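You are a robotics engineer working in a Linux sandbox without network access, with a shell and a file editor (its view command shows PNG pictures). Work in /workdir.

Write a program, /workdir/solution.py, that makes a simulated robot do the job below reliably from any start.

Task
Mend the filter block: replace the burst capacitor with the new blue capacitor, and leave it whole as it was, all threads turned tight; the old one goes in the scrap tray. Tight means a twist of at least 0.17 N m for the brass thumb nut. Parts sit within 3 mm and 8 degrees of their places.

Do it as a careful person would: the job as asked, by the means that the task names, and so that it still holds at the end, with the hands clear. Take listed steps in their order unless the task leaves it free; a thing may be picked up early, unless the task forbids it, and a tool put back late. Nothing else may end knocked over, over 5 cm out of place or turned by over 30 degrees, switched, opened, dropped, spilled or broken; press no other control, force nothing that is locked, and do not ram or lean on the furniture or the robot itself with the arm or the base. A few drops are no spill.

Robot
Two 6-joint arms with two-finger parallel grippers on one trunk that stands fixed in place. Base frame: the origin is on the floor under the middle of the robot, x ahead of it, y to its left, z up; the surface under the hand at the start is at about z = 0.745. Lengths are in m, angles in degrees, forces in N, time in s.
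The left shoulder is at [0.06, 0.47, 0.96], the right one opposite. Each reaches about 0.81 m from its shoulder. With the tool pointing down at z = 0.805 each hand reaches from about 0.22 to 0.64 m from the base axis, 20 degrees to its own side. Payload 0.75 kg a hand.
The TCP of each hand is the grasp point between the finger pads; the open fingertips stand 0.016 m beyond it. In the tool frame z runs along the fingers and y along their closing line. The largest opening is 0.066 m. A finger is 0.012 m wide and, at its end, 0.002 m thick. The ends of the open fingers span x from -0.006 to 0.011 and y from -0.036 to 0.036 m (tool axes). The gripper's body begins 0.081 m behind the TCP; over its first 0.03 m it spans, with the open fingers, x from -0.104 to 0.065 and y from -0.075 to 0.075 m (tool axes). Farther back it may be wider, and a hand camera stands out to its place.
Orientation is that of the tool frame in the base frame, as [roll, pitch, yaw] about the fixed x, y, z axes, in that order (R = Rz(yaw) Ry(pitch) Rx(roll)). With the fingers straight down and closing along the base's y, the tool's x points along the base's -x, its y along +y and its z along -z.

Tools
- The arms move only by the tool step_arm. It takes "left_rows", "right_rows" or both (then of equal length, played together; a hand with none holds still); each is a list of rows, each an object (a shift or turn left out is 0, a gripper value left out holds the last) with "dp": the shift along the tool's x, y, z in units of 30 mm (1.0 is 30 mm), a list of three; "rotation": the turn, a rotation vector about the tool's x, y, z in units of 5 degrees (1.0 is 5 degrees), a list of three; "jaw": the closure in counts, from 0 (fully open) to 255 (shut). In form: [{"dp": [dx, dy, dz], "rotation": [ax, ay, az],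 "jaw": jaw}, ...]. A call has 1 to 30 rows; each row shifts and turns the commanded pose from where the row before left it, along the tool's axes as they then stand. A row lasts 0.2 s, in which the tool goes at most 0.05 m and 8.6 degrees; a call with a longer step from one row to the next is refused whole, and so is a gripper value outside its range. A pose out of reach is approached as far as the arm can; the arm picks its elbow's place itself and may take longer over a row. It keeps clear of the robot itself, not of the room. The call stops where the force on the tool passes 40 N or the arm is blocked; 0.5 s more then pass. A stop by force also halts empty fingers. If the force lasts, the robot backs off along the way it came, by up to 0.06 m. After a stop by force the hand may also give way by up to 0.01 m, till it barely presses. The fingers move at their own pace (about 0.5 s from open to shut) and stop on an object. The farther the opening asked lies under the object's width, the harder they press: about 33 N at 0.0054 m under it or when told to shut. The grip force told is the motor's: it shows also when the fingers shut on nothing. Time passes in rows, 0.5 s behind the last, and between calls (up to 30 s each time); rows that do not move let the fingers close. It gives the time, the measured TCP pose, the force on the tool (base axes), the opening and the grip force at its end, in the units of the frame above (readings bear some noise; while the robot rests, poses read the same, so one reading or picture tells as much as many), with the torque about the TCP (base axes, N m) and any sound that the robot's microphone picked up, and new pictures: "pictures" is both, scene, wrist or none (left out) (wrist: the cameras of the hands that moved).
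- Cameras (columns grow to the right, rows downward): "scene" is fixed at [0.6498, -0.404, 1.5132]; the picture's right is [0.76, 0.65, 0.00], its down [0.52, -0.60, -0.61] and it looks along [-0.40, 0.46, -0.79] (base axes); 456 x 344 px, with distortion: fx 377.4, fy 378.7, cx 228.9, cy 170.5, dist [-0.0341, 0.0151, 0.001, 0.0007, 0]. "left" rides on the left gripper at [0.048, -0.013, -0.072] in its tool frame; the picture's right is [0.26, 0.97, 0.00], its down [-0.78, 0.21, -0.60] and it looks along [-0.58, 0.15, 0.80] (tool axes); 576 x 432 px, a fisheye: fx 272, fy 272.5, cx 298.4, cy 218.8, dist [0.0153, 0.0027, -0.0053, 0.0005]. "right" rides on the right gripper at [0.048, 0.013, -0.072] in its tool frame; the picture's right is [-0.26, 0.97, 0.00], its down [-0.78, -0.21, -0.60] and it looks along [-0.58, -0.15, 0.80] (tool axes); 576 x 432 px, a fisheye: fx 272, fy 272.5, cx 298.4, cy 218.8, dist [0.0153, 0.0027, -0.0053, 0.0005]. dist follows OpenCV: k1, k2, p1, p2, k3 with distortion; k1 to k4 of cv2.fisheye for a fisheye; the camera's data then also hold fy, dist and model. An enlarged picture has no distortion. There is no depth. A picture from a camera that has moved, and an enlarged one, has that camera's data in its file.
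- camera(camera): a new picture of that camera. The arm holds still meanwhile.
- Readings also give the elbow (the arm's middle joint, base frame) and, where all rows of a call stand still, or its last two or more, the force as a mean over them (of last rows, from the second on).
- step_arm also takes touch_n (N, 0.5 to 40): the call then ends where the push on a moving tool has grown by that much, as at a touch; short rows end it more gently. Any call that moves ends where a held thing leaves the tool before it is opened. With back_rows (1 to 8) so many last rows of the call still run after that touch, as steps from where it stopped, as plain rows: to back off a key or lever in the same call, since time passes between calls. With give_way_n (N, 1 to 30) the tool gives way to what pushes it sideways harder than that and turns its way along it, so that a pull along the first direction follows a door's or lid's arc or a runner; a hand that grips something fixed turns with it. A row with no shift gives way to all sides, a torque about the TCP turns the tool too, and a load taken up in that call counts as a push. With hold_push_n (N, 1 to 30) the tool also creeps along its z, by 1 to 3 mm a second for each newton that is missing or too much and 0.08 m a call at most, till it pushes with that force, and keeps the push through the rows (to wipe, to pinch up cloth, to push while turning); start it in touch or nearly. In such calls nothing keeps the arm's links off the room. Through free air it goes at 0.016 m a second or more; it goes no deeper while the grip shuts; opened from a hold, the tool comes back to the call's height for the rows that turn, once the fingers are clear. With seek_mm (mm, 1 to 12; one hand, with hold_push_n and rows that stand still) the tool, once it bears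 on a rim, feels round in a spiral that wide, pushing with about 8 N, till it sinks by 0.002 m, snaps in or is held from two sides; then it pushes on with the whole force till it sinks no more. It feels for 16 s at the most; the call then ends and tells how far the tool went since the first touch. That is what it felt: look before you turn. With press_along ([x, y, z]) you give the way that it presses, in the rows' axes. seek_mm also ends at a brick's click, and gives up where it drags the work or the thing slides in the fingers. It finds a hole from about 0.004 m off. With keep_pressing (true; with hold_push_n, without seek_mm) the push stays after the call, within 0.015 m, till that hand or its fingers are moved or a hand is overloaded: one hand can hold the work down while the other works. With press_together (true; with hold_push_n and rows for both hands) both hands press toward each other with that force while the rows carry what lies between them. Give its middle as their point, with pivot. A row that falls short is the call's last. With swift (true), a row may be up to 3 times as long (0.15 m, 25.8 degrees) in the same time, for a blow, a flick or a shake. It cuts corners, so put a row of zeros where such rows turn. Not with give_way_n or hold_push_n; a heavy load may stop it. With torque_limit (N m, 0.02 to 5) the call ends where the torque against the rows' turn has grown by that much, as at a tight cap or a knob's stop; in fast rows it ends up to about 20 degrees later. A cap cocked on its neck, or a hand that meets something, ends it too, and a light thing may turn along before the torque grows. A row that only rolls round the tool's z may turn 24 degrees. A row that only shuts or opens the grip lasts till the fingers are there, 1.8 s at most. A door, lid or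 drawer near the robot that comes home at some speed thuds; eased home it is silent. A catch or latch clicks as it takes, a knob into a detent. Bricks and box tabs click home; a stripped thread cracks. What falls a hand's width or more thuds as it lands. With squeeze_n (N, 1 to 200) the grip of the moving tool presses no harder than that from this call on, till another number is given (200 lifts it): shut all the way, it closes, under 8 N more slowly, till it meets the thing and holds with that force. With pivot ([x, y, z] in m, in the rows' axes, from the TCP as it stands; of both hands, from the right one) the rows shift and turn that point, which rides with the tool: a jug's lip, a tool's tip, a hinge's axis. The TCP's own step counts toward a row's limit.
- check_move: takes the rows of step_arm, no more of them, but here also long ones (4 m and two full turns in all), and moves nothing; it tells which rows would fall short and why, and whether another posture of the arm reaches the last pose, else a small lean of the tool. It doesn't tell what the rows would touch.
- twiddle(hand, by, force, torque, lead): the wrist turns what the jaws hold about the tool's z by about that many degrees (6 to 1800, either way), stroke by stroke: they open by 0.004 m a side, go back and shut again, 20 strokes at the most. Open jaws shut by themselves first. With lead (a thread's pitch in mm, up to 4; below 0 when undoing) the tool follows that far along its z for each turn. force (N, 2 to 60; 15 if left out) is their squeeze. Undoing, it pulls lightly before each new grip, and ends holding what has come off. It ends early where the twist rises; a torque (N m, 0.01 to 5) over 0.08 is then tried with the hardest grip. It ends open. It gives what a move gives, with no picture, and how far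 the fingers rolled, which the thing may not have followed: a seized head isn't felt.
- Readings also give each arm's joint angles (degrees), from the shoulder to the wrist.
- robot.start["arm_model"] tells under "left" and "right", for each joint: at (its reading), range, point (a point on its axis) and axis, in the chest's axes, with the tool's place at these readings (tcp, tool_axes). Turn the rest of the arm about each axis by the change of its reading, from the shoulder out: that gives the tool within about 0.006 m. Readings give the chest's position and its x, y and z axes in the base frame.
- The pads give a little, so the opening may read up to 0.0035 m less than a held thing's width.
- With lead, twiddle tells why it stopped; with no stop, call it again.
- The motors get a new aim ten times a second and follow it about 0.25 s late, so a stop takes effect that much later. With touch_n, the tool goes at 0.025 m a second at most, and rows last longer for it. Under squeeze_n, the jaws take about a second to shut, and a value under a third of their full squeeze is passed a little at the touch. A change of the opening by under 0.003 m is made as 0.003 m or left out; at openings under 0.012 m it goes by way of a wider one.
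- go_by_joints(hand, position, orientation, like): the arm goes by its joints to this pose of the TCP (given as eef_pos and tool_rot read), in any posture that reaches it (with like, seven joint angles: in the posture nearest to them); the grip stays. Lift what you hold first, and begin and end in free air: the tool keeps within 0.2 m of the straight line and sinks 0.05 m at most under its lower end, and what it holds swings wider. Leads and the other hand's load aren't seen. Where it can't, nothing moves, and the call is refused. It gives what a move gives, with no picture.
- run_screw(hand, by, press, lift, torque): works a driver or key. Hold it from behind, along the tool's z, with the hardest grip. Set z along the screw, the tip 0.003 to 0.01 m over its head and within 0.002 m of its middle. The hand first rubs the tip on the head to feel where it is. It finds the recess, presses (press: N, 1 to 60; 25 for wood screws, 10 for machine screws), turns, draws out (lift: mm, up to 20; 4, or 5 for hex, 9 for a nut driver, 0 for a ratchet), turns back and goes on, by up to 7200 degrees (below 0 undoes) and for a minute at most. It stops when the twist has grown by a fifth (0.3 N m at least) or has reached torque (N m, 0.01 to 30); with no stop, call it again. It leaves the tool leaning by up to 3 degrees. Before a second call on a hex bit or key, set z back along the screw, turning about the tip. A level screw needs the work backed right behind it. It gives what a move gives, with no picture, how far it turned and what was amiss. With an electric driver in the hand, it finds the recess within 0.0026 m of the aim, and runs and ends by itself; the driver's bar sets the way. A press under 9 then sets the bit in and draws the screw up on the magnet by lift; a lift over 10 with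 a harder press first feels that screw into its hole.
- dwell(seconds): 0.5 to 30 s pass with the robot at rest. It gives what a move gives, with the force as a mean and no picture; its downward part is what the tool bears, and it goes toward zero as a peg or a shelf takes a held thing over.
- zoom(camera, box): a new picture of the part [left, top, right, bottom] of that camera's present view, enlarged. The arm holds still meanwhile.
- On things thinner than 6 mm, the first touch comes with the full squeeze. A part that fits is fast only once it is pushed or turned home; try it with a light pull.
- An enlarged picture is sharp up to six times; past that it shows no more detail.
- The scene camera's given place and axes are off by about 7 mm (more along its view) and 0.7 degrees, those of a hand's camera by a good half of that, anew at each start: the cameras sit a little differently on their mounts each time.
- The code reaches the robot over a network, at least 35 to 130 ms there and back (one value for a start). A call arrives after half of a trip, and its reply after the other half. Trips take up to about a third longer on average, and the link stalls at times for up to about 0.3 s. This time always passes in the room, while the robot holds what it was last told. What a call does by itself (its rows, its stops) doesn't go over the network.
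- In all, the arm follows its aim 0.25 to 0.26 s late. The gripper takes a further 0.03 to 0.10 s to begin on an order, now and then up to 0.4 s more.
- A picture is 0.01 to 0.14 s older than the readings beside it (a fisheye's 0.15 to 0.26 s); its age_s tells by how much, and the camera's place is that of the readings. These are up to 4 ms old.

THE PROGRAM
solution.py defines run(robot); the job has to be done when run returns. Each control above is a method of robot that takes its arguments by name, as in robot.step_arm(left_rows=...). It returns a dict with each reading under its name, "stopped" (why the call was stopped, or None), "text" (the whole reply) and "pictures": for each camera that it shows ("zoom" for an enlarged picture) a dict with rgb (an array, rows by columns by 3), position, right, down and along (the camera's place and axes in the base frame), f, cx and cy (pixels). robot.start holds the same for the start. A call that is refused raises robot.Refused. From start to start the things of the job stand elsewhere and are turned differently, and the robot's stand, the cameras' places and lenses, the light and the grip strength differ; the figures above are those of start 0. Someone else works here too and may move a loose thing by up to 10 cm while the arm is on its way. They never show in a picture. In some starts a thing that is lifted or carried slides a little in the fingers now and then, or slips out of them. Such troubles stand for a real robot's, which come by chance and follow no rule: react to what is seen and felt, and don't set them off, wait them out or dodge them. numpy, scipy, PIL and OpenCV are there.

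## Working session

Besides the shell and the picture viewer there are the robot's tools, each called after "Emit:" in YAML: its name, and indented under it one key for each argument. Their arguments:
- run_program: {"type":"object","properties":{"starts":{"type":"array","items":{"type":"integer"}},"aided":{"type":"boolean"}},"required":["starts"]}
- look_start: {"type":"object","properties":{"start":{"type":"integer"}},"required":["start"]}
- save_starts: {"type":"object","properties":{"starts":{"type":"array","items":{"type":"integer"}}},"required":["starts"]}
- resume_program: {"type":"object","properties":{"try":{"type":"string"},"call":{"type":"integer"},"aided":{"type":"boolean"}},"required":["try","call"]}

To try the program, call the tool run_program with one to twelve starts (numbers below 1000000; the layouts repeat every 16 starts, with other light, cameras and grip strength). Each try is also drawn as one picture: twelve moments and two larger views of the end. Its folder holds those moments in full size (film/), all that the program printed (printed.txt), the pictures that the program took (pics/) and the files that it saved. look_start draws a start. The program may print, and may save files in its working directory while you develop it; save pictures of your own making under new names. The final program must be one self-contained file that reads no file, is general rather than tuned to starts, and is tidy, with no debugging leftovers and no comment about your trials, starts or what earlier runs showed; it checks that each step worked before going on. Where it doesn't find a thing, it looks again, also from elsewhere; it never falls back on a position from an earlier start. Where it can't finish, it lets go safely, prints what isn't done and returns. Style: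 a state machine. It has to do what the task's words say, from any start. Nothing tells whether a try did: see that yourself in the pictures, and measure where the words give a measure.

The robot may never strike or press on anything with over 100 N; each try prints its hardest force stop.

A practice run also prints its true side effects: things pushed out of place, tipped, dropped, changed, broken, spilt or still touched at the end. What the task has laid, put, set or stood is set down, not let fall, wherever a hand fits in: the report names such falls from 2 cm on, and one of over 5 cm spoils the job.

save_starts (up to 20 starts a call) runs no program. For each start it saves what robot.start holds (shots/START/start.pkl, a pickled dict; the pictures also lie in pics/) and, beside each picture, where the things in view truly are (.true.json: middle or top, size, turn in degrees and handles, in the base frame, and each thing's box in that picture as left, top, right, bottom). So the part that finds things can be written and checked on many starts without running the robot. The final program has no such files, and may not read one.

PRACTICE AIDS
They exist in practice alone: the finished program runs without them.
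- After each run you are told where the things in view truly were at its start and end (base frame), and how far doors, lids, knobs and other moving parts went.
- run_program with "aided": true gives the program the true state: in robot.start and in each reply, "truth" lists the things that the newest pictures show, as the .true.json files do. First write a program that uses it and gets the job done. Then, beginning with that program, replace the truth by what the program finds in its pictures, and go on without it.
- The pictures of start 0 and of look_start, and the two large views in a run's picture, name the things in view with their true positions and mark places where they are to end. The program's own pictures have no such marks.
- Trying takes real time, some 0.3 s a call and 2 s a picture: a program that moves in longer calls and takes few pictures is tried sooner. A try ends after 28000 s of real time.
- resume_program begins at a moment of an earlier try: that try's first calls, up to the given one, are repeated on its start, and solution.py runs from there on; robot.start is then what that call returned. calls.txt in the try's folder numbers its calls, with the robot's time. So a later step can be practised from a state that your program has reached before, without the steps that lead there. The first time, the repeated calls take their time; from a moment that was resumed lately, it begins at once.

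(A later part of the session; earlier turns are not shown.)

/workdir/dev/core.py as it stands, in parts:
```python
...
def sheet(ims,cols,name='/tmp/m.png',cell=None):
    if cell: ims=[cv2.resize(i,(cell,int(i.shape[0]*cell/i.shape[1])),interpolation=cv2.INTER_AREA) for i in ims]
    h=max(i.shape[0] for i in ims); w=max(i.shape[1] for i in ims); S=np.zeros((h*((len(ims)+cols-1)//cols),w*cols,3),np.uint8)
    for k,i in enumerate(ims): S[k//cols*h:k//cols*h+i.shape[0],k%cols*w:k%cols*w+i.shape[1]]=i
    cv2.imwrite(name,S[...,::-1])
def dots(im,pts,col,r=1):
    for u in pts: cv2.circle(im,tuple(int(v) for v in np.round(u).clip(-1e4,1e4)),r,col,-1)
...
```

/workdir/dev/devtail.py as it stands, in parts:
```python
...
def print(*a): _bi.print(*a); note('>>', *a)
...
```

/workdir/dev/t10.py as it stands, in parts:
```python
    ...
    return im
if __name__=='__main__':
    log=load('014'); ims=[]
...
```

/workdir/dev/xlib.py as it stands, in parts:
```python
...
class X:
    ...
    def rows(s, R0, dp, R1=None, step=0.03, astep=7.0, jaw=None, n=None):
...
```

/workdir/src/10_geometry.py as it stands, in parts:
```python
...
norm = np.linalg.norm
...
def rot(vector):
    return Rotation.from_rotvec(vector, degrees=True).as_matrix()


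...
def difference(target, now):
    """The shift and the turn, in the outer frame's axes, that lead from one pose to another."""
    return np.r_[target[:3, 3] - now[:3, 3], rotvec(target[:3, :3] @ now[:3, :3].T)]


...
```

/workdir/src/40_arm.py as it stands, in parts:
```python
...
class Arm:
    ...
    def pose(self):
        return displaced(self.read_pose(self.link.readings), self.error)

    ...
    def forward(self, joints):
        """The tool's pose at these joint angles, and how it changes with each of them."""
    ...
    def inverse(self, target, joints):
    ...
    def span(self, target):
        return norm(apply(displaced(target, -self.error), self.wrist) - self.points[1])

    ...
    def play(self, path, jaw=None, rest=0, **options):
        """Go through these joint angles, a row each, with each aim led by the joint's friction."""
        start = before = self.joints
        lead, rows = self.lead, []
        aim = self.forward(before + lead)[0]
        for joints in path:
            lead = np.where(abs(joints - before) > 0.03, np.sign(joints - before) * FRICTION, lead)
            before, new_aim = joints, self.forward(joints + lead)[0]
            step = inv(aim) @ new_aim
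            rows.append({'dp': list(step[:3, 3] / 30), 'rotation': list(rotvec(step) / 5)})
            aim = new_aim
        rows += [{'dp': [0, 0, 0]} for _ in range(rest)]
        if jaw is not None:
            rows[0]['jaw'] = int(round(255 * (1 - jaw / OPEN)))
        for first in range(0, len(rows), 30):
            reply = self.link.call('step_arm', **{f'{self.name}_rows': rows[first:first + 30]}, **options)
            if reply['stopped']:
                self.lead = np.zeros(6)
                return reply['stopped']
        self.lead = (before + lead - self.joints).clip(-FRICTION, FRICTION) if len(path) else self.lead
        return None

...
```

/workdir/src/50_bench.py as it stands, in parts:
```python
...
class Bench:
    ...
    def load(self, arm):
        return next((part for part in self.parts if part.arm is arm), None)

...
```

```bash
cd /workdir && cat src/60_job.py dev/devtail.py dev/mk.sh dev/core.py
```

```text
# ---------------------------------------------------------------- the job

STROKE = 2 * MAX_ROLL
TIGHT = 0.27                    # N m


class Job(Bench):
    """The states of the job.  Each gives the next one, and may be entered again after trouble."""

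    def __init__(self, robot):
        super().__init__(robot)
        self.old = self.slot = None

    def find_the_block(self):
        for picture in self.first_pictures():
            block = find_block(picture)
            if block is not None:
                self.link.origin = self.link.origin @ shift(*block[:2, 3]) @ spin(heading(block))
                self.arms = [Arm(self.link, arm.name) for arm in self.arms]
                return self.get_ready
        raise Trouble('the filter block is nowhere to be seen')

    def first_pictures(self):
        yield Picture(self.link.start['pictures']['scene'], self.link.origin)
        self.go_home()
        yield Picture(self.link.call('camera', camera='scene')['pictures']['scene'], self.link.origin)
        for arm, x in itertools.product(self.arms, (330, 430)):
            self.travel(arm, arm.eased(downward((x, arm.side * 90, 190))))
            yield arm.picture()

    def get_ready(self):
        for arm, part in zip(self.arms, (self.new, self.tray)):
            for x, y, z in ((-30, 170, 110), (-10, 130, 90), (-60, 210, 130)):
                self.travel(arm, arm.eased(downward((x, arm.side * y, z))), OPEN)
                if not arm.calibrated:
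                    arm.calibrate()
                picture = self.look(arm)
                if arm.calibrated and arm.oriented:
                    break
            else:
                raise Trouble(f'the {arm.name} camera cannot be set right')
            self.recognise(part, picture)
        for part in (self.tray, self.new):
            if part.pose is None:
                self.find(part)
        return self.undo_nut

    # opening the block

    def reach_round(self, nut):
        """Set the open fingers round a nut on its stud; gives the arm."""
        top = nut.home @ downward((0, 0, 18 + nut.height))
        arm = min(self.arms, key=lambda arm: arm.span(top))
        self.travel(arm, arm.eased(shift(z=26) @ top, MAX_SPAN), nut.opening)
        self.look(arm)
        arm.settle(arm.eased(shift(z=15) @ top, MAX_SPAN), 1.0, 2)
        self.look(arm)
        arm.settle(arm.eased(shift(z=15) @ top, MAX_SPAN), 0.7, 2)
        if arm.move(arm.eased(top, MAX_SPAN), 4, touch_n=12):
            raise Trouble(f'the fingers met something beside the {nut.name}')
        return arm

    def regrip(self, arm, nut, sense, force):
        """Take a fresh hold of a nut, with the wrist wound back for a stroke in this sense."""
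        if arm.gap < nut.opening - 5:
            arm.grip(nut.opening)
        arm.roll(arm.roll_left(-sense))
        top = nut.home @ downward((0, 0, 18 + nut.height), heading(arm.pose) - 180)
        arm.settle(arm.eased(top, MAX_SPAN), 0.9, 2)
        if not nut.width - 3 < arm.grip(0, force) < nut.width + 3:
            raise Trouble(f'the fingers did not close on the {nut.name}')

    def undo_nut(self):
        nut = next(nut for nut in self.nuts if nut.seated)
        arm = self.reach_round(nut)
        for _ in range(12):
            self.regrip(arm, nut, -1, 30)
            before = nut.height
            nut.turns += STROKE / 360
            if arm.roll(-STROKE, nut.height - before):
                raise Trouble(f'the {nut.name} does not turn')
            if nut.turns * PITCH > THREAD + 0.5:
                start = arm.pose
                if not arm.rise(nut.lift, 2, touch_n=12):
                    nut.arm, nut.held, nut.seated = arm, inv(nut.grips()[0]), False
                    self.moving = nut
                    return self.put_aside
                arm.move(start, 3)
        raise Trouble(f'the {nut.name} does not come off')

    def put_aside(self):
        part = self.moving
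        kept = [solid.moved(spot) for spot in self.free_spots(self.cover, self.arms[:1])
                for solid in self.cover.solids if part is not self.cover]
        spots = [spot for arm in ([part.arm] if part.arm else self.arms) for spot in self.free_spots(part, [arm], kept)]
        self.set_down(part, self.hold(part, spots))
        if any(nut.seated for nut in self.nuts):
            return self.undo_nut
        self.moving = self.cover
        return self.put_aside if self.cover.seated else self.inspect

    def inspect(self):
        """Tell the burst capacitor from the sound ones, and which way the red ends point."""
        for x, z in ((15, 55), (30, 70), (0, 80)):
            view = downward((x, 0, z))
            arm = min(self.arms, key=lambda arm: arm.span(view))
            self.travel(arm, arm.eased(view), OPEN)
            picture = self.look(arm)
            blues = [np.nanmedian(colours(picture, 'blue', level_grid(-12, 12, y - 6, y + 6, SLOT_Z + 10, 1)))
                     for y in SLOTS]
            reds = [[np.nanmedian(colours(picture, 'red', level_grid(x - 1, x + 1, y - 6, y + 6, SLOT_Z + 10, 1)))
                     for x in (-18, 18)] for y in SLOTS]
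            print(blues, reds)
            order = np.argsort(blues)
            if picture.spread < 2 and blues[order[1]] - blues[order[0]] > 0.2:
                self.old = self.fitted[order[0]]
                self.old.name, self.old.colour = 'burst capacitor', 'dark'
                self.slot = self.old.home
                return self.scrap_old
        raise Trouble('no burst capacitor can be made out')

    # the exchange

    def tray_goals(self):
        return [self.tray.pose @ shift(x, y, 11 + 19 * math.sin(math.radians(abs(tilt))))
                @ spin(yaw) @ spin(tilt, Y) @ spin(roll, X)
                for tilt, roll in ((0, 0), (-10, 0), (10, 0), (-20, 0), (20, 0), (-30, 0), (30, 0))
                for x, y in ((0, 0), (-13, -23), (-13, 23), (13, -23), (13, 23)) for yaw in range(0, 360, 30)]

    def scrap_old(self):
        self.set_down(self.old, self.hold(self.old, self.tray_goals()))
        return self.seat_new

    def seat_new(self):
        return None

    def go_home(self):
        for arm in self.arms:
            self.cross(arm, arm.home)

    def recover(self):
        """After trouble: note what has left the fingers, and get the hands up into free air."""
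        self.link.call('dwell', seconds=1.0)
        for arm in self.arms:
            part = self.load(arm)
            try:
                if part is not None:
                    self.check_grip(part)
            except Trouble:
                part = None
            if part is None and 8 < arm.gap < 60:
                arm.grip(min(arm.gap + 10, OPEN))
            if arm.pose[2, 3] < SAFE_Z:
                arm.rise(SAFE_Z - arm.pose[2, 3], 5)

    def run(self):
        state, troubles = self.find_the_block, 0
        while state is not None:
            try:
                state, troubles = state(), 0
            except Trouble as trouble:
                print(f'{state.__name__}: {trouble}')
                troubles += 1
                self.recover()
                if troubles > 3:
                    break
        self.go_home()


def run(robot):
    Job(robot).run()

# ================= dev only
import pickle as _pk, time as _tm, sys as _sys, types as _ty, traceback as _tb, builtins as _bi
np.set_printoptions(precision=2, suppress=True, linewidth=200)
LOG = []; FITS = []; PICS = []; BASE = 0; _OUT = open('trace.txt', 'w')
def note(*a): _bi.print(*a, file=_OUT, flush=True)
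def print(*a): _bi.print(*a); note('>>', *a)
_call = Link.call
def _logged(self, name, **k):
    o = _call(self, name, **k); LOG.append((name, '', k, o))
    h = 'left' if 'left_rows' in k else 'right' if 'right_rows' in k else None
    if h and JOB:
        a = [a for a in JOB[0].arms if a.name == h][0]; P = a.pose
        opts = {n: v for n, v in k.items() if 'rows' not in n}
        snd = [l for l in o['text'].split('\n') if any(w in l.lower() for w in ('sound', 'heard', 'click', 'thud', 'crack', 'micro'))]
        note(f"  #{BASE + len(LOG)} t={o['time']:.0f} {h[0]} {_sys._getframe(1).f_code.co_name}/{_who()} n={len(k[h + '_rows'])} {opts or ''} p={P[:3,3].round(1)} tilt={np.degrees(P[:2,2]).round(1)} j={a.joints[5]:.0f} sp={a.span(P):.0f} F={o[h+'_ft_force']} tw={a.twist:.2f} gap={a.gap:.1f} {str(o['stopped'] or '')[:150]} {snd or ''}")
    return o
def _who():
    f = _sys._getframe(2)
    while f and not isinstance(f.f_locals.get('self'), Bench): f = f.f_back
    return f.f_code.co_name if f else ''
Link.call = _logged
JOB = []
_init = Fit.__init__
def _fit(self, picture, *a, **k):
    _init(self, picture, *a, **k)
    self.n = len(LOG) - 1
    if hasattr(self, 'edges'): FITS.append((len(LOG) - 1, _who(), picture.project(apply(inv(picture.camera) @ self.pose, self.edges.points)).astype(np.float32), self.good, self.share, self.spread))
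Fit.__init__ = _fit
def _best():
    c = [f for f in FITS if f[0] == len(LOG) - 1 and f[1] == _sys._getframe(1).f_code.co_name[1:]]
    return f'share {max(f[4] for f in c):.2f} of {len(c)}' if c else 'no fit'
def truth(word):
    for n, t, k, o in LOG[::-1]:
        if o.get('pictures'):
            return [(apply(inv(JOB[0].link.origin), 1000 * np.array(x['centre'])).round(0).tolist(), x.get('yaw'), x.get('tilt')) for x in o.get('truth', []) if word in x['name'] and 'centre' in x]
def _word(p): return {'Nut': 'nut', 'Cover': 'cover', 'Tray': 'tray'}.get(type(p).__name__, 'burst' if 'burst' in p.name else 'blue cap')
_l0 = Bench.look
def _look(self, arm):
    p = _l0(self, arm); PICS.append((len(LOG) - 1, p.camera, p.tool, p.gap)); note(f'    look #{BASE + len(LOG)} {_best()} spread {p.spread:.2f} err {arm.error}'); return p
Bench.look = _look
_r0 = Bench.recognise
def _recognise(self, part, picture):
    ok = _r0(self, part, picture); note(f'    recognise {part.name} {ok} {_best()}', '' if part.pose is None else f'{part.pose[:3,3]} yaw {heading(part.pose):.0f} lean {lean(part.pose):.1f}', truth(_word(part))); return ok
Bench.recognise = _recognise
_g0 = Bench.regard
def _regard(self, part):
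    b = part.held; ok = _g0(self, part); PICS.append((len(LOG) - 1, part.arm.pose @ part.arm.mount, part.arm.pose, part.arm.gap))
    note(f'    regard #{BASE + len(LOG)} {part.name} {ok} {_best()} held {part.held[:3,3]} change {difference(part.held, b)} place {part.place[:3,3]}', truth(_word(part))); return ok
Bench.regard = _regard
def _mod():
    m = _ty.ModuleType(__name__); m.__dict__.update(globals()); _sys.modules[__name__] = m
def snap(name):
    _mod(); job = JOB[0]; link = job.link
    r, link.robot = link.robot, None
    try: _pk.dump(job, open(f'snap_{BASE + len(LOG)}.pkl', 'wb'))
    finally: link.robot = r
    note(f'== {name} at call {BASE + len(LOG)}')
def restore(robot, run, base):
    global BASE
    import glob
    BASE = base; _mod()
    job = _pk.load(open(glob.glob(f'/workdir/runs/{run}*/snap_{base}.pkl')[0], 'rb'))
    job.link.robot = robot; JOB[:] = [job]
    return job
def dump():
    _pk.dump(LOG, open('log.pkl', 'wb')); _pk.dump(FITS, open('fits.pkl', 'wb')); _pk.dump(PICS, open('pics.pkl', 'wb'))
def _wrap_state(name):
    f = getattr(Job, name)
    def g(self): snap(name); return f(self)
    g.__name__ = name; setattr(Job, name, g)
for _n in ('get_ready undo_nut put_aside inspect scrap_old seat_new seat_cover seat_nut tighten_nut check_all').split():
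    if hasattr(Job, _n): _wrap_state(_n)
def run(robot):
    t = _tm.time()
    try:
        JOB[:] = [Job(robot)]; JOB[0].run()
    except Exception:
        note(_tb.format_exc()); raise
    finally:
        dump(); note('real', _tm.time() - t, 'cpu', _tm.process_time())
#!/bin/bash
cat /workdir/src/[0-9]*.py /workdir/dev/devtail.py - > /workdir/solution.py
import glob, pickle, sys
exec(''.join(open(f).read() for f in sorted(glob.glob('/workdir/src/[0-9]*.py'))))
np.set_printoptions(precision=2, suppress=True, linewidth=170)
def load(run,name='log.pkl'): return pickle.load(open(glob.glob(f'/workdir/runs/{run}*/{name}')[0],'rb'))
def sheet(ims,cols,name='/tmp/m.png',cell=None):
    if cell: ims=[cv2.resize(i,(cell,int(i.shape[0]*cell/i.shape[1])),interpolation=cv2.INTER_AREA) for i in ims]
    h=max(i.shape[0] for i in ims); w=max(i.shape[1] for i in ims); S=np.zeros((h*((len(ims)+cols-1)//cols),w*cols,3),np.uint8)
    for k,i in enumerate(ims): S[k//cols*h:k//cols*h+i.shape[0],k%cols*w:k%cols*w+i.shape[1]]=i
    cv2.imwrite(name,S[...,::-1])
def dots(im,pts,col,r=1):
    for u in pts: cv2.circle(im,tuple(int(v) for v in np.round(u).clip(-1e4,1e4)),r,col,-1)
def drawfit(p,f,im=None):
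    im=p.rgb.astype(np.uint8).copy() if im is None else im
    if hasattr(f,'edges'):
        uv=p.pixels(apply(f.pose,f.edges.points)); dots(im,uv[f.good],(0,255,0)); dots(im,uv[~f.good],(255,0,255))
    return im
```

```bash
cd /workdir && ls runs | tail -8; ls runs/016_start1*/ | head -30; grep -n "recognise scrap\|== " runs/016_start*/trace.txt | cut -c1-230 | head -80
```

```text
013_start0
013_start15
014_start0
015_start0
016_start1
016_start13
016_start4
016_start9
runs/016_start1/:
calls.txt
film
film.png
fits.pkl
log.pkl
pics
pics.pkl
printed.txt
snap_0.pkl
snap_11.pkl
snap_117.pkl
snap_126.pkl
snap_149.pkl
snap_152.pkl
snap_174.pkl
snap_183.pkl
snap_61.pkl
snap_70.pkl
solution.py
trace.txt

runs/016_start13/:
calls.txt
film
film.png
fits.pkl
log.pkl
pics
pics.pkl
runs/016_start1/trace.txt:1:== get_ready at call 0
runs/016_start1/trace.txt:11:    recognise scrap tray True share 0.52 of 15 [  21.5  -220.8   -30.28] yaw -90 lean 0.2 [([15.0, -228.0, -49.0], -90.0, 0)]
runs/016_start1/trace.txt:12:== undo_nut at call 11
runs/016_start1/trace.txt:63:== put_aside at call 61
runs/016_start1/trace.txt:73:== undo_nut at call 70
runs/016_start1/trace.txt:121:== put_aside at call 117
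runs/016_start1/trace.txt:131:== put_aside at call 126
runs/016_start1/trace.txt:155:== inspect at call 149
runs/016_start1/trace.txt:160:== scrap_old at call 152
runs/016_start1/trace.txt:183:== scrap_old at call 174
runs/016_start1/trace.txt:193:== seat_new at call 183
runs/016_start13/trace.txt:1:== get_ready at call 0
runs/016_start13/trace.txt:9:    recognise scrap tray True share 0.69 of 4 [  15.25 -236.39  -60.81] yaw -0 lean 0.1 [([21.0, -228.0, -49.0], -90.0, 0)]
runs/016_start13/trace.txt:10:== undo_nut at call 8
runs/016_start13/trace.txt:61:== put_aside at call 58
runs/016_start13/trace.txt:71:== undo_nut at call 67
runs/016_start13/trace.txt:122:== put_aside at call 117
runs/016_start13/trace.txt:132:== put_aside at call 126
runs/016_start13/trace.txt:155:== inspect at call 148
runs/016_start13/trace.txt:160:== scrap_old at call 151
runs/016_start13/trace.txt:185:== scrap_old at call 175
runs/016_start13/trace.txt:193:== scrap_old at call 182
runs/016_start13/trace.txt:201:== scrap_old at call 189
runs/016_start4/trace.txt:1:== get_ready at call 0
runs/016_start4/trace.txt:9:    recognise scrap tray True share 0.98 of 5 [  26.76 -226.25  -63.4 ] yaw 90 lean 0.5 [([25.0, -232.0, -49.0], -90.0, 0)]
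runs/016_start4/trace.txt:10:== undo_nut at call 8
runs/016_start4/trace.txt:60:== put_aside at call 57
runs/016_start4/trace.txt:70:== undo_nut at call 66
runs/016_start4/trace.txt:122:== put_aside at call 117
runs/016_start4/trace.txt:132:== put_aside at call 126
runs/016_start4/trace.txt:137:== put_aside at call 130
runs/016_start4/trace.txt:142:== put_aside at call 134
runs/016_start4/trace.txt:146:== put_aside at call 137
runs/016_start9/trace.txt:1:== get_ready at call 0
runs/016_start9/trace.txt:9:    recognise scrap tray True share 0.57 of 14 [   1.39 -230.94    9.72] yaw -0 lean 0.2 [([37.0, -226.0, -49.0], -90.0, 0)]
runs/016_start9/trace.txt:10:== undo_nut at call 8
runs/016_start9/trace.txt:51:== put_aside at call 48
runs/016_start9/trace.txt:61:== undo_nut at call 57
runs/016_start9/trace.txt:75:== undo_nut at call 70
runs/016_start9/trace.txt:92:== undo_nut at call 86
runs/016_start9/trace.txt:108:== undo_nut at call 101
```

```bash
cd /workdir && python3 - <<'E'
import json,glob
for s in (0,1,4,9,13):
    f=glob.glob(f'shots/{s}/pics/*scene*.true.json')[0]
    for t in json.load(open(f)) if isinstance(json.load(open(f)),list) else json.load(open(f))['things']:
        if 'tray' in t['name'] or (s==0): print(s,{k:v for k,v in t.items() if k!='box'})
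E
sed -n 155,200p runs/016_start1/trace.txt | cut -c1-260
```

```text
0 {'name': 'grey filter cover', 'centre': [0.375, 0.03, 0.8], 'size': [0.152, 0.058, 0.036], 'yaw': -90.0, 'tilt': 0, 'foot_top_z': [0.782, 0.818]}
0 {'name': 'blue capacitor', 'centre': [0.472, 0.245, 0.768], 'size': [0.022, 0.044, 0.022], 'yaw': 171.0, 'tilt': 9, 'foot_top_z': [0.755, 0.78]}
0 {'name': 'brass thumb nut', 'centre': [0.375, 0.094, 0.823], 'size': [0.025, 0.025, 0.011], 'yaw': -90.0, 'tilt': 0, 'foot_top_z': [0.818, 0.829]}
0 {'name': 'brass thumb nut', 'centre': [0.375, -0.034, 0.823], 'size': [0.025, 0.025, 0.011], 'yaw': -90.0, 'tilt': 0, 'foot_top_z': [0.818, 0.829]}
0 {'name': 'scrap tray', 'top': [0.398, -0.195, 0.761], 'size': [0.09, 0.11], 'yaw': -90.0}
0 {'name': 'scrap tray', 'centre': [0.398, -0.195, 0.769], 'size': [0.1, 0.12, 0.025], 'yaw': -90.0, 'tilt': 0, 'foot_top_z': [0.757, 0.782]}
0 {'name': 'filter block', 'centre': [0.403, 0.03, 0.793], 'size': [0.2, 0.136, 0.073], 'yaw': -90.0, 'tilt': 0, 'foot_top_z': [0.757, 0.83]}
0 {'name': 'filter board', 'centre': [0.388, 0.03, 0.761], 'size': [0.62, 0.22, 0.032], 'yaw': -90.0, 'tilt': 0, 'foot_top_z': [0.745, 0.777]}
0 {'name': 'speaker plug', 'centre': [0.528, -0.17, 0.752], 'size': [0.013, 0.013, 0.07], 'yaw': -177.0, 'tilt': 90, 'foot_top_z': [0.745, 0.758]}
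0 {'name': 'dummy load', 'centre': [0.608, -0.09, 0.781], 'size': [0.14, 0.085, 0.072], 'yaw': -90.0, 'tilt': 0, 'foot_top_z': [0.745, 0.817]}
0 {'name': 'speaker lead', 'centre': [0.574, -0.315, 0.748], 'corners': [[0.575, -0.452, 0.748], [0.585, -0.16, 0.757], [0.528, -0.211, 0.752], [0.544, -0.449, 0.748]], 'top_z': 0.757}
0 {'name': 'spare preamp valve', 'centre': [0.585, 0.245, 0.798], 'size': [0.021, 0.021, 0.056], 'yaw': -90.0, 'tilt': 0, 'foot_top_z': [0.769, 0.826]}
0 {'name': 'spare rectifier valve', 'centre': [0.58, 0.36, 0.815], 'size': [0.032, 0.032, 0.09], 'yaw': -90.0, 'tilt': 0, 'foot_top_z': [0.77, 0.86]}
0 {'name': 'amplifier plug', 'centre': [0.705, 0.022, 0.793], 'size': [0.036, 0.04, 0.043], 'yaw': -90.0, 'tilt': 0, 'foot_top_z': [0.772, 0.815]}
0 {'name': 'valve rack', 'centre': [0.565, 0.3, 0.756], 'size': [0.3, 0.09, 0.022], 'yaw': -90.0, 'tilt': 0, 'foot_top_z': [0.745, 0.767]}
0 {'name': 'spare power valve', 'centre': [0.58, 0.42, 0.817], 'size': [0.032, 0.032, 0.094], 'yaw': -90.0, 'tilt': 0, 'foot_top_z': [0.77, 0.864]}
1 {'name': 'scrap tray', 'top': [0.498, -0.095, 0.761], 'size': [0.09, 0.11], 'yaw': -90.0}
1 {'name': 'scrap tray', 'centre': [0.498, -0.095, 0.769], 'size': [0.1, 0.12, 0.025], 'yaw': -90.0, 'tilt': 0, 'foot_top_z': [0.757, 0.782]}
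4 {'name': 'scrap tray', 'top': [0.448, -0.245, 0.761], 'size': [0.09, 0.11], 'yaw': -90.0}
4 {'name': 'scrap tray', 'centre': [0.448, -0.245, 0.769], 'size': [0.1, 0.12, 0.025], 'yaw': -90.0, 'tilt': 0, 'foot_top_z': [0.757, 0.782]}
9 {'name': 'scrap tray', 'top': [0.448, -0.045, 0.761], 'size': [0.09, 0.11], 'yaw': -90.0}
9 {'name': 'scrap tray', 'centre': [0.448, -0.045, 0.769], 'size': [0.1, 0.12, 0.025], 'yaw': -90.0, 'tilt': 0, 'foot_top_z': [0.757, 0.782]}
13 {'name': 'scrap tray', 'top': [0.448, -0.195, 0.761], 'size': [0.09, 0.11], 'yaw': -90.0}
13 {'name': 'scrap tray', 'centre': [0.448, -0.195, 0.769], 'size': [0.1, 0.12, 0.025], 'yaw': -90.0, 'tilt': 0, 'foot_top_z': [0.757, 0.782]}
== inspect at call 149
  #150 t=257 l play/cross n=2  p=[-48.8 219.3  51.1] tilt=[-1.2  1.1] j=-75 sp=404 F=[0.0, 0.4, -1.9] tw=0.02 gap=65.9  
  #151 t=261 l play/cross n=16  p=[12.6  0.  53.9] tilt=[0.6 0.6] j=35 sp=556 F=[-3.7, 2.8, 0.3] tw=-0.01 gap=65.9  
    look #152 share 0.97 of 1 spread 0.77 err [ 9.04  3.5   0.46  0.33 -0.15  3.25]
>> [np.float32(0.38386133), np.float32(-0.2687192), np.float32(0.3732028)] [[np.float32(-0.4191079), np.float32(0.5149368)], [np.float32(0.14924234), np.float32(0.31682914)], [np.float32(-0.4140416), np.float32(0.51727253)]]
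== scrap_old at call 152
  #153 t=263 l play/cross n=3  p=[ 2.4 -2.7 38.4] tilt=[0.2 0.2] j=36 sp=547 F=[5.7, -4.0, -0.2] tw=-0.05 gap=31.0  
    look #154 share 0.76 of 1 spread 1.18 err [ 8.4   5.41  0.54 -0.43 -0.38  3.19]
  #155 t=264 l play/cross n=3  p=[ 2.3 -2.2 12.1] tilt=[ 0.2 -0.5] j=36 sp=545 F=[0.5, -0.7, 1.8] tw=-0.02 gap=31.0  
    look #156 share 0.76 of 1 spread 1.15 err [ 9.07  6.96  0.78 -1.23 -0.15  3.09]
  #157 t=265 l play/pick n=2  p=[-0.1 -0.4  9.3] tilt=[-0.2 -0.1] j=37 sp=546 F=[-2.9, 2.8, 0.8] tw=-0.03 gap=31.0  
  #158 t=266 l play/pick n=2  p=[1.3 1.6 8.4] tilt=[-0.1  0.8] j=38 sp=547 F=[-4.0, 3.3, -0.4] tw=-0.01 gap=31.0  
  #159 t=267 l play/pick n=2  p=[ 2.5 -1.5 10.5] tilt=[0.2 0.4] j=38 sp=548 F=[-4.1, 2.5, 0.3] tw=0.04 gap=31.0  
  #160 t=269 l play/pick n=6 {'touch_n': 12} p=[ 5.3 -0.6 -9.4] tilt=[ 0.2 -0.2] j=37 sp=547 F=[0.7, 1.1, 2.3] tw=0.04 gap=31.4  
  #161 t=270 l play/pick n=2  p=[  1.7  -0.4 -11.5] tilt=[-0.4  0.1] j=37 sp=546 F=[1.8, -0.1, 0.9] tw=-0.04 gap=31.0  
  #162 t=271 l play/pick n=2  p=[  0.   -0.2 -11.6] tilt=[-0.6  0.6] j=37 sp=546 F=[-1.3, 0.6, 1.3] tw=-0.03 gap=31.0  
  #163 t=272 l grip/pick n=1 {'squeeze_n': 200} p=[  0.6   2.9 -11.9] tilt=[-0.8  1. ] j=37 sp=546 F=[1.2, 1.7, 6.7] tw=-0.00 gap=20.5  
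  #164 t=275 l play/lift n=13  p=[-1.4  3.3  4.8] tilt=[-1.5  1.6] j=37 sp=549 F=[-0.3, 1.0, -1.3] tw=0.00 gap=20.5  ['heard: pop']
  #165 t=277 l play/lift n=5  p=[-1.6  2.9 22.2] tilt=[-1.3  1.4] j=37 sp=550 F=[-0.2, 0.1, -1.7] tw=-0.02 gap=20.5  
  #166 t=278 l play/cross n=2  p=[-2.   2.9 55.5] tilt=[-1.   1.2] j=37 sp=554 F=[-0.7, 0.7, -2.5] tw=0.08 gap=20.5  
  #167 t=282 l play/cross n=14  p=[  -5.5 -207.4   60.5] tilt=[ 18.6 -25.9] j=-12 sp=585 F=[-3.8, 5.6, 0.0] tw=0.03 gap=20.5  
  #168 t=283 l play/cross n=4  p=[  -5.4 -207.2   31. ] tilt=[ 14.4 -25.6] j=-14 sp=592 F=[-3.6, 4.2, 0.4] tw=0.01 gap=20.5  
    look #169 no fit spread inf err [ 9.07  6.96  0.78 -1.23 -0.15  3.09]
    regard #170 burst capacitor True share 0.48 of 5 held [ 0.94 -0.01  8.18] change [ 0.88 -0.01 -1.18 -0.01 -3.46  0.33] place [  -3.79 -210.19   23.47] [([-13.0, -217.0, 23.0], -153.0, 31)]
  #171 t=285 l play/set_down n=4  p=[  -1.8 -206.2   10.8] tilt=[ 12.7 -22.5] j=-12 sp=604 F=[-3.2, 5.7, 0.3] tw=-0.02 gap=20.5  
  #172 t=286 l play/set_down n=14 {'touch_n': 4} p=[  -0.6 -208.3   12.4] tilt=[ 13.1 -22.9] j=-12 sp=605 F=[-2.9, 3.3, 0.2] tw=0.03 gap=20.5 stopped in row 3 (left hand): the force on the tool changed by as much as was asked; the commanded pose now lies on th
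>> scrap_old: the burst capacitor did not come to rest where it should
  #174 t=290 l play/recover n=9  p=[  -0.6 -207.3   45.1] tilt=[ 15.2 -25.2] j=-13 sp=596 F=[6.2, -8.3, -1.0] tw=0.05 gap=20.5  
== scrap_old at call 174
  #175 t=291 l play/cross n=1  p=[  -1.5 -206.7   49.9] tilt=[ 16.7 -27. ] j=-14 sp=587 F=[4.1, -6.5, -0.6] tw=0.02 gap=20.5  
  #176 t=297 l play/cross n=29  p=[  -4.2 -203.5   51.8] tilt=[ 30.5 -15.3] j=-145 sp=584 F=[3.8, -5.0, -0.7] tw=0.03 gap=20.5  
  #177 t=299 l play/cross n=4  p=[  -6.2 -202.2   27.4] tilt=[ 27.4 -15.8] j=-148 sp=585 F=[-4.5, 7.0, -0.1] tw=0.07 gap=20.5  
    look #178 share 0.00 of 5 spread inf err [ 9.07  6.96  0.78 -1.23 -0.15  3.09]
    regard #179 burst capacitor False share 0.34 of 5 held [ 0.94 -0.01  8.18] change [0. 0. 0. 0. 0. 0.] place [  -1.64 -204.88   21.07] [([-12.0, -210.0, 19.0], 62.0, 32)]
  #180 t=300 l play/set_down n=4  p=[  -4.6 -206.1    9.7] tilt=[ 27.6 -16. ] j=-148 sp=587 F=[-2.4, 4.9, 0.4] tw=-0.04 gap=20.5  
  #181 t=302 l play/set_down n=14 {'touch_n': 4} p=[  -4.4 -206.1    1.4] tilt=[ 27.7 -15.8] j=-148 sp=587 F=[1.5, -2.6, -0.5] tw=-0.08 gap=20.5 stopped in row 4 (left hand): the force on the tool changed by as much as was asked; the commanded pose now lies on
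  #182 t=303 l grip/release n=1  p=[  -4.8 -205.4    1.2] tilt=[ 27.5 -15.6] j=-148 sp=587 F=[-0.7, 0.9, -1.0] tw=0.03 gap=31.7  
  #183 t=304 l play/release n=4  p=[ -15.5 -199.5   22.1] tilt=[ 27.7 -15.7] j=-146 sp=577 F=[3.6, -5.5, -1.4] tw=0.01 gap=31.7  
== seat_new at call 183
  #184 t=305 l play/cross n=1  p=[ -17.5 -198.3   48. ] tilt=[ 27.5 -15.8] j=-147 sp=578 F=[-0.6, 0.9, -1.7] tw=0.01 gap=31.7  
  #185 t=312 l play/cross n=30  p=[-162.6  179.5  140.4] tilt=[ 0.5 15.8] j=13 sp=382 F=[2.4, -2.0, -0.6] tw=-0.07 gap=31.7  
  #186 t=314 l play/cross n=8  p=[-192.4  256.2  155.8] tilt=[ 2.3 -2.7] j=18 sp=312 F=[1.9, -2.2, 0.8] tw=0.07 gap=31.7  
  #187 t=315 r play/cross n=3  p=[-194.8 -523.6  147.2] tilt=[-0.4  0.2] j=20 sp=307 F=[-2.5, -1.4, 0.0] tw=0.06 gap=65.9  
real 511.31014919281006 cpu 17.984622548
```

```bash
cd /workdir && cat > dev/t12.py <<'E'
exec(open('/workdir/dev/core.py').read())
ims=[]
for run in ('016_start1/','016_start13','016_start4','016_start9'):
    run=run.rstrip('/')
    import os
    d=f'/workdir/runs/{run}'
    LOG=pickle.load(open(d+'/log.pkl','rb')); F=pickle.load(open(d+'/fits.pkl','rb'))
    c=[f for f in F if f[1]=='recognise' and f[0]<12]
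    n=max(f[0] for f in c); c=[f for f in c if f[0]==n]; f=max(c,key=lambda f:f[4])
    im=list(LOG[n][3]['pictures'].values())[0]['rgb'].copy()
    dots(im,f[2][f[3]],(0,255,0)); dots(im,f[2][~f[3]],(255,0,255)); ims.append(im)
sheet(ims,2)
E
python3 dev/t12.py
```

```text
(no output)
```

View /tmp/m.png

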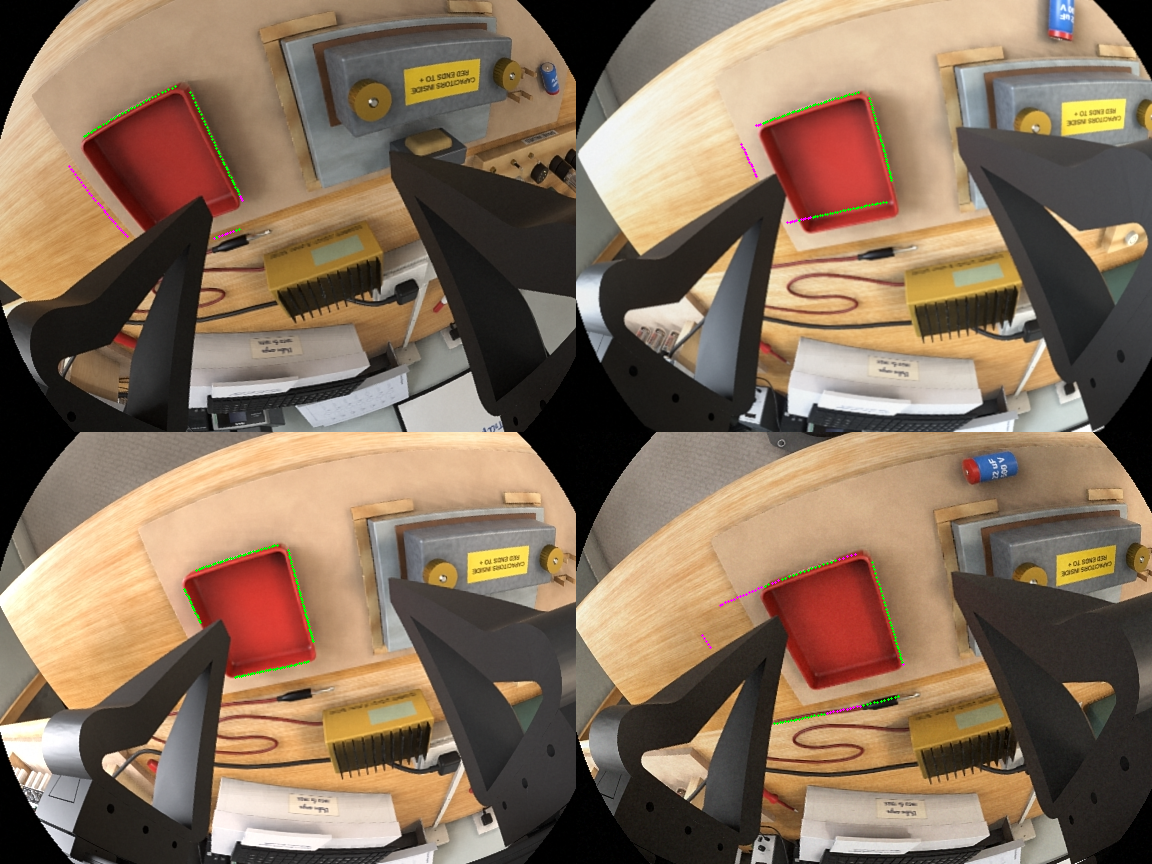

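```bash
cd /workdir && cat > dev/t13.py <<'E'
exec(open('/workdir/dev/core.py').read())
import types
def job(run,n):
    m=types.ModuleType('solution'); m.__dict__.update(globals())
    class U(pickle.Unpickler):
        def find_class(s,mod,name):
            return globals()[name] if name in globals() and isinstance(globals()[name],type) and not mod.startswith(('numpy','scipy')) else super().find_class(mod,name)
    return U(open(f'/workdir/runs/{run}/snap_{n}.pkl','rb')).load()
if __name__=='__main__':
  for run in sys.argv[1:]:
    d=f'/workdir/runs/{run}'
    LOG=pickle.load(open(d+'/log.pkl','rb')); J=job(run,0)
    for a in J.arms:
        a.error[:]=0
        cmd=None; q=np.array(J.link.start[f'{a.name}_joint angles'])[a.used]; rows=[]
        cmd=a.forward(q)[0]; qc=q.copy(); e0=np.zeros(6); valid=True
        for i,(n,_,k,o) in enumerate(LOG):
            R=k.get(a.name+'_rows')
            if not R: continue
            for r in R:
                cmd=cmd@pose(rot(5*np.array(r.get('rotation',[0,0,0.]))),30*np.array(r.get('dp',[0,0,0.])))
                try: qc=a.inverse(cmd,qc)
                except Trouble: pass
            q1=np.array(o[f'{a.name}_joint angles'])[a.used]
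            if o['stopped']: cmd=a.forward(q1)[0]; qc=q1.copy(); e0=None; q=q1; continue
            e=qc-q1
            rows.append((i+1,len(R),q1-q,e,a.span(a.forward(q1)[0]))); q=q1
        print(run,a.name)
        for j in range(6):
            dq=np.array([r[2][j] for r in rows]); e=np.array([r[3][j] for r in rows]); ok=np.array([r[4]<585 for r in rows])
            p,m=e[(dq>0.1)&ok],e[(dq<-0.1)&ok]
            f=lambda v: f'{np.median(v):6.2f} iqr {np.subtract(*np.percentile(v,[75,25])):4.2f} n {len(v):3d}' if len(v) else '-'
            print('  ',j,f(p),'|',f(m),'| half', round((np.median(p)-np.median(m))/2,2) if len(p) and len(m) else '')
E
python3 dev/t13.py 016_start1 016_start13 016_start4 016_start9
```

```text
016_start1 left
   0   0.28 iqr 0.36 n  29 |  -0.08 iqr 0.45 n  28 | half 0.18
   1   0.37 iqr 0.32 n  33 |  -0.95 iqr 0.52 n  38 | half 0.66
   2   0.44 iqr 0.78 n  43 |  -0.23 iqr 0.93 n  49 | half 0.34
   3   0.13 iqr 0.20 n  42 |   0.20 iqr 0.15 n  38 | half -0.03
   4  -0.19 iqr 0.42 n  65 |  -0.24 iqr 0.37 n  53 | half 0.02
   5   0.24 iqr 0.42 n  52 |  -0.58 iqr 0.45 n  47 | half 0.41
016_start1 right
   0   1.10 iqr 0.00 n   1 |   0.25 iqr 0.02 n   2 | half 0.43
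   1   1.03 iqr 0.00 n   1 |   0.09 iqr 0.13 n   2 | half 0.47
   2  -0.24 iqr 0.18 n   2 | - | half 
   3  -1.00 iqr 0.12 n   2 |  -1.40 iqr 0.00 n   1 | half 0.2
   4   0.74 iqr 0.00 n   1 |   0.45 iqr 0.18 n   2 | half 0.15
   5   1.00 iqr 0.00 n   1 |   0.35 iqr 0.00 n   2 | half 0.32
016_start13 left
   0   0.22 iqr 0.53 n  11 |  -0.20 iqr 0.33 n  15 | half 0.21
   1  -0.04 iqr 0.62 n  17 |  -1.04 iqr 0.60 n  27 | half 0.5
   2   0.53 iqr 0.59 n  21 |   0.19 iqr 1.23 n  22 | half 0.17
   3  -0.17 iqr 0.26 n  23 |  -0.03 iqr 0.33 n  26 | half -0.07
   4  -0.30 iqr 0.70 n  30 |  -0.46 iqr 0.54 n  28 | half 0.08
   5   0.11 iqr 0.46 n  29 |  -0.37 iqr 0.57 n  28 | half 0.24
016_start13 right
   0  -0.01 iqr 0.28 n  16 |  -0.18 iqr 0.36 n  24 | half 0.09
   1   0.07 iqr 0.77 n  29 |  -0.90 iqr 0.90 n  23 | half 0.49
   2   0.85 iqr 0.80 n  29 |   0.60 iqr 0.87 n  39 | half 0.13
   3   0.02 iqr 0.33 n  26 |   0.07 iqr 0.33 n  24 | half -0.02
   4  -0.59 iqr 0.82 n  35 |  -0.77 iqr 0.71 n  35 | half 0.09
   5   0.26 iqr 0.53 n  27 |  -0.29 iqr 0.38 n  35 | half 0.28
016_start4 left
   0   0.19 iqr 0.37 n   9 |   0.02 iqr 0.37 n  14 | half 0.08
   1  -0.31 iqr 0.76 n  12 |  -0.70 iqr 0.89 n  15 | half 0.19
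   2   0.63 iqr 0.55 n  17 |   0.68 iqr 0.49 n  16 | half -0.02
   3   0.08 iqr 0.17 n  14 |  -0.06 iqr 0.35 n  12 | half 0.07
   4  -0.73 iqr 0.57 n  21 |  -0.55 iqr 0.56 n  24 | half -0.09
   5   0.20 iqr 0.56 n  29 |  -0.41 iqr 0.55 n  23 | half 0.3
016_start4 right
   0   0.08 iqr 0.14 n  15 |  -0.25 iqr 0.40 n  15 | half 0.17
   1   0.80 iqr 0.63 n   7 |  -0.64 iqr 0.29 n  23 | half 0.72
   2   0.24 iqr 0.39 n  18 |  -0.23 iqr 0.70 n  20 | half 0.23
   3  -0.27 iqr 0.14 n  26 |  -0.24 iqr 0.33 n  21 | half -0.01
   4  -0.59 iqr 0.59 n  25 |  -0.34 iqr 0.43 n  24 | half -0.12
   5   0.67 iqr 0.63 n  22 |   0.00 iqr 0.71 n  29 | half 0.34
016_start9 left
   0   0.20 iqr 0.46 n  16 |  -0.16 iqr 0.30 n  21 | half 0.18
   1   0.28 iqr 0.23 n  28 |  -0.82 iqr 0.88 n  21 | half 0.55
   2   0.26 iqr 0.56 n  24 |  -0.57 iqr 0.86 n  27 | half 0.42
   3  -0.10 iqr 0.34 n  32 |  -0.02 iqr 0.21 n  22 | half -0.04
   4  -0.11 iqr 0.63 n  41 |  -0.14 iqr 0.43 n  36 | half 0.02
   5   0.22 iqr 0.46 n  33 |  -0.35 iqr 0.37 n  36 | half 0.29
016_start9 right
   0   0.60 iqr 0.00 n   1 |   0.09 iqr 0.04 n   2 | half 0.26
   1   0.84 iqr 0.00 n   1 |  -0.03 iqr 0.02 n   2 | half 0.44
   2  -0.37 iqr 0.57 n   3 | - | half 
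   3  -0.82 iqr 0.00 n   1 |  -0.91 iqr 0.02 n   2 | half 0.04
   4   0.89 iqr 0.00 n   1 |   0.63 iqr 0.08 n   2 | half 0.13
   5   0.68 iqr 0.00 n   1 |   0.42 iqr 0.04 n   2 | half 0.13
```

```bash
cd /workdir && cat > dev/t14.py <<'E'
import sys
runs=sys.argv[1:]; sys.argv=sys.argv[:1]
exec(open('/workdir/dev/t13.py').read())
allr=[]
for run in runs:
    d=f'/workdir/runs/{run}'
    LOG=pickle.load(open(d+'/log.pkl','rb')); J=job(run,0)
    for a in J.arms:
        a.error[:]=0
        q=np.array(J.link.start[f'{a.name}_joint angles'])[a.used]; rows=[]
        cmd=a.forward(q)[0]; qc=q.copy(); prev=None
        for i,(n,_,k,o) in enumerate(LOG):
            R=k.get(a.name+'_rows')
            if not R: continue
            c0=cmd
            for r in R:
                cmd=cmd@pose(rot(5*np.array(r.get('rotation',[0,0,0.]))),30*np.array(r.get('dp',[0,0,0.])))
                try: qc=a.inverse(cmd,qc)
                except Trouble: pass
            q1=np.array(o[f'{a.name}_joint angles'])[a.used]
            if o['stopped']: cmd=a.forward(q1)[0]; qc=q1.copy(); prev=None; q=q1; continue
            e=qc-q1; dq=q1-q; m=difference(a.forward(q1)[0],a.forward(q)[0])
            small=norm(m[:3])<35 and norm(m[3:])<8 and o[f'{a.name}_finger_gap']>0.03
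            if prev is not None and small and a.span(a.forward(q1)[0])<590: rows.append((prev[0],dq,e-prev[1],qc-prev[2],len(R)))
            prev=(dq,e,qc.copy()); q=q1
        if len(rows)<5: continue
        print(run,a.name,len(rows)); allr+=rows
        for j in range(3):
            same=[r[2][j]*np.sign(r[1][j]) for r in rows if min(abs(r[0][j]),abs(r[1][j]))>0.08 and r[0][j]*r[1][j]>0]
            rev=[r[2][j]*np.sign(r[1][j])/2 for r in rows if min(abs(r[0][j]),abs(r[1][j]))>0.08 and r[0][j]*r[1][j]<0]
            print('  ',j,'same',np.round(same,2),'rev/2',np.round(rev,2))
E
python3 dev/t14.py 016_start1 016_start13 016_start4 016_start9
```

```text
016_start1 left 70
   0 same [-0.1  -0.11 -0.54  0.13 -0.1  -0.07  0.02 -0.18 -0.1 ] rev/2 [ 0.33  0.31 -0.15  0.22  0.03 -0.05  0.08  0.2 ]
   1 same [-0.37  0.24 -0.2   0.16 -0.91  0.41 -0.14 -0.1  -0.1   0.07 -0.2   0.12 -0.07 -0.07  0.29 -0.33 -0.1   0.04 -0.32] rev/2 [-0.06 -0.05  0.79  0.94  0.74]
   2 same [-0.61 -0.03 -0.1   0.24 -0.16 -0.71 -0.03 -0.01  0.18 -0.6   0.71  0.05 -0.1  -0.8  -0.15  0.04 -0.27 -0.23  0.36 -0.07  0.04 -0.15  0.02 -0.04 -0.26] rev/2 [0.79 0.04 0.29 0.21 0.24 0.23 0.06 0.15 0.32 0.44 0.27 0.73 0.54 0.95]
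016_start13 left 37
   0 same [ 0.03 -0.09  0.07 -0.02] rev/2 [ 0.31 -0.1   0.27  0.31  0.22]
   1 same [-0.95  1.06 -0.21 -0.09 -0.1   0.08 -0.42 -0.28  0.14  0.27  0.23 -0.04] rev/2 [0.57 0.3 ]
   2 same [-0.91  0.28 -0.11 -0.1  -0.2   0.23 -0.69 -1.18 -0.1   0.71 -0.57 -0.31] rev/2 [0.11 0.73 0.32 0.02 0.68 0.06 0.43]
016_start13 right 31
   0 same [ 0.02 -0.12  0.06 -0.1  -0.38 -0.19] rev/2 [0.21 0.15 0.47 0.18]
   1 same [-1.07 -0.1  -0.8  -0.32 -0.04 -0.2 ] rev/2 [0.86]
   2 same [-0.72  0.47  0.48 -0.4  -0.53] rev/2 [-0.05  0.21 -0.2  -0.25  0.24 -0.1   0.72  0.24  0.47  0.32]
016_start4 left 28
   0 same [-0.3  0.2] rev/2 [ 0.24 -0.05]
   1 same [-1.35 -0.14 -0.29 -0.4  -0.1 ] rev/2 [ 0.13 -0.05]
   2 same [-1.24 -0.73 -0.1  -0.1  -0.4  -0.1 ] rev/2 [-0.24  0.12  0.17 -0.05  0.16]
016_start4 right 29
   0 same [-0.14 -0.85] rev/2 [ 0.2  -0.45]
   1 same [-0.55 -0.1  -0.2  -0.2 ] rev/2 [0.56]
   2 same [-1.1  -0.09 -0.2  -0.2  -0.3 ] rev/2 [ 0.09  0.04 -0.04  0.16  0.08  0.02]
016_start9 left 42
   0 same [-0.11 -0.13  1.46 -0.09 -0.09 -0.11] rev/2 [ 0.25  1.18  0.04  0.1   0.14 -0.08 -0.62  0.14]
   1 same [-0.26 -0.16 -0.22  0.01 -0.08  0.25 -0.18 -0.41 -0.1  -0.1   0.06  0.09 -0.12] rev/2 [0.61]
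   2 same [-0.45 -0.24  0.45 -0.02 -1.14 -0.22 -0.1   0.62 -0.7   0.05  0.03 -0.26  0.17 -0.21] rev/2 [0.14 0.54 0.31 0.33 0.29 0.42 0.52]
```

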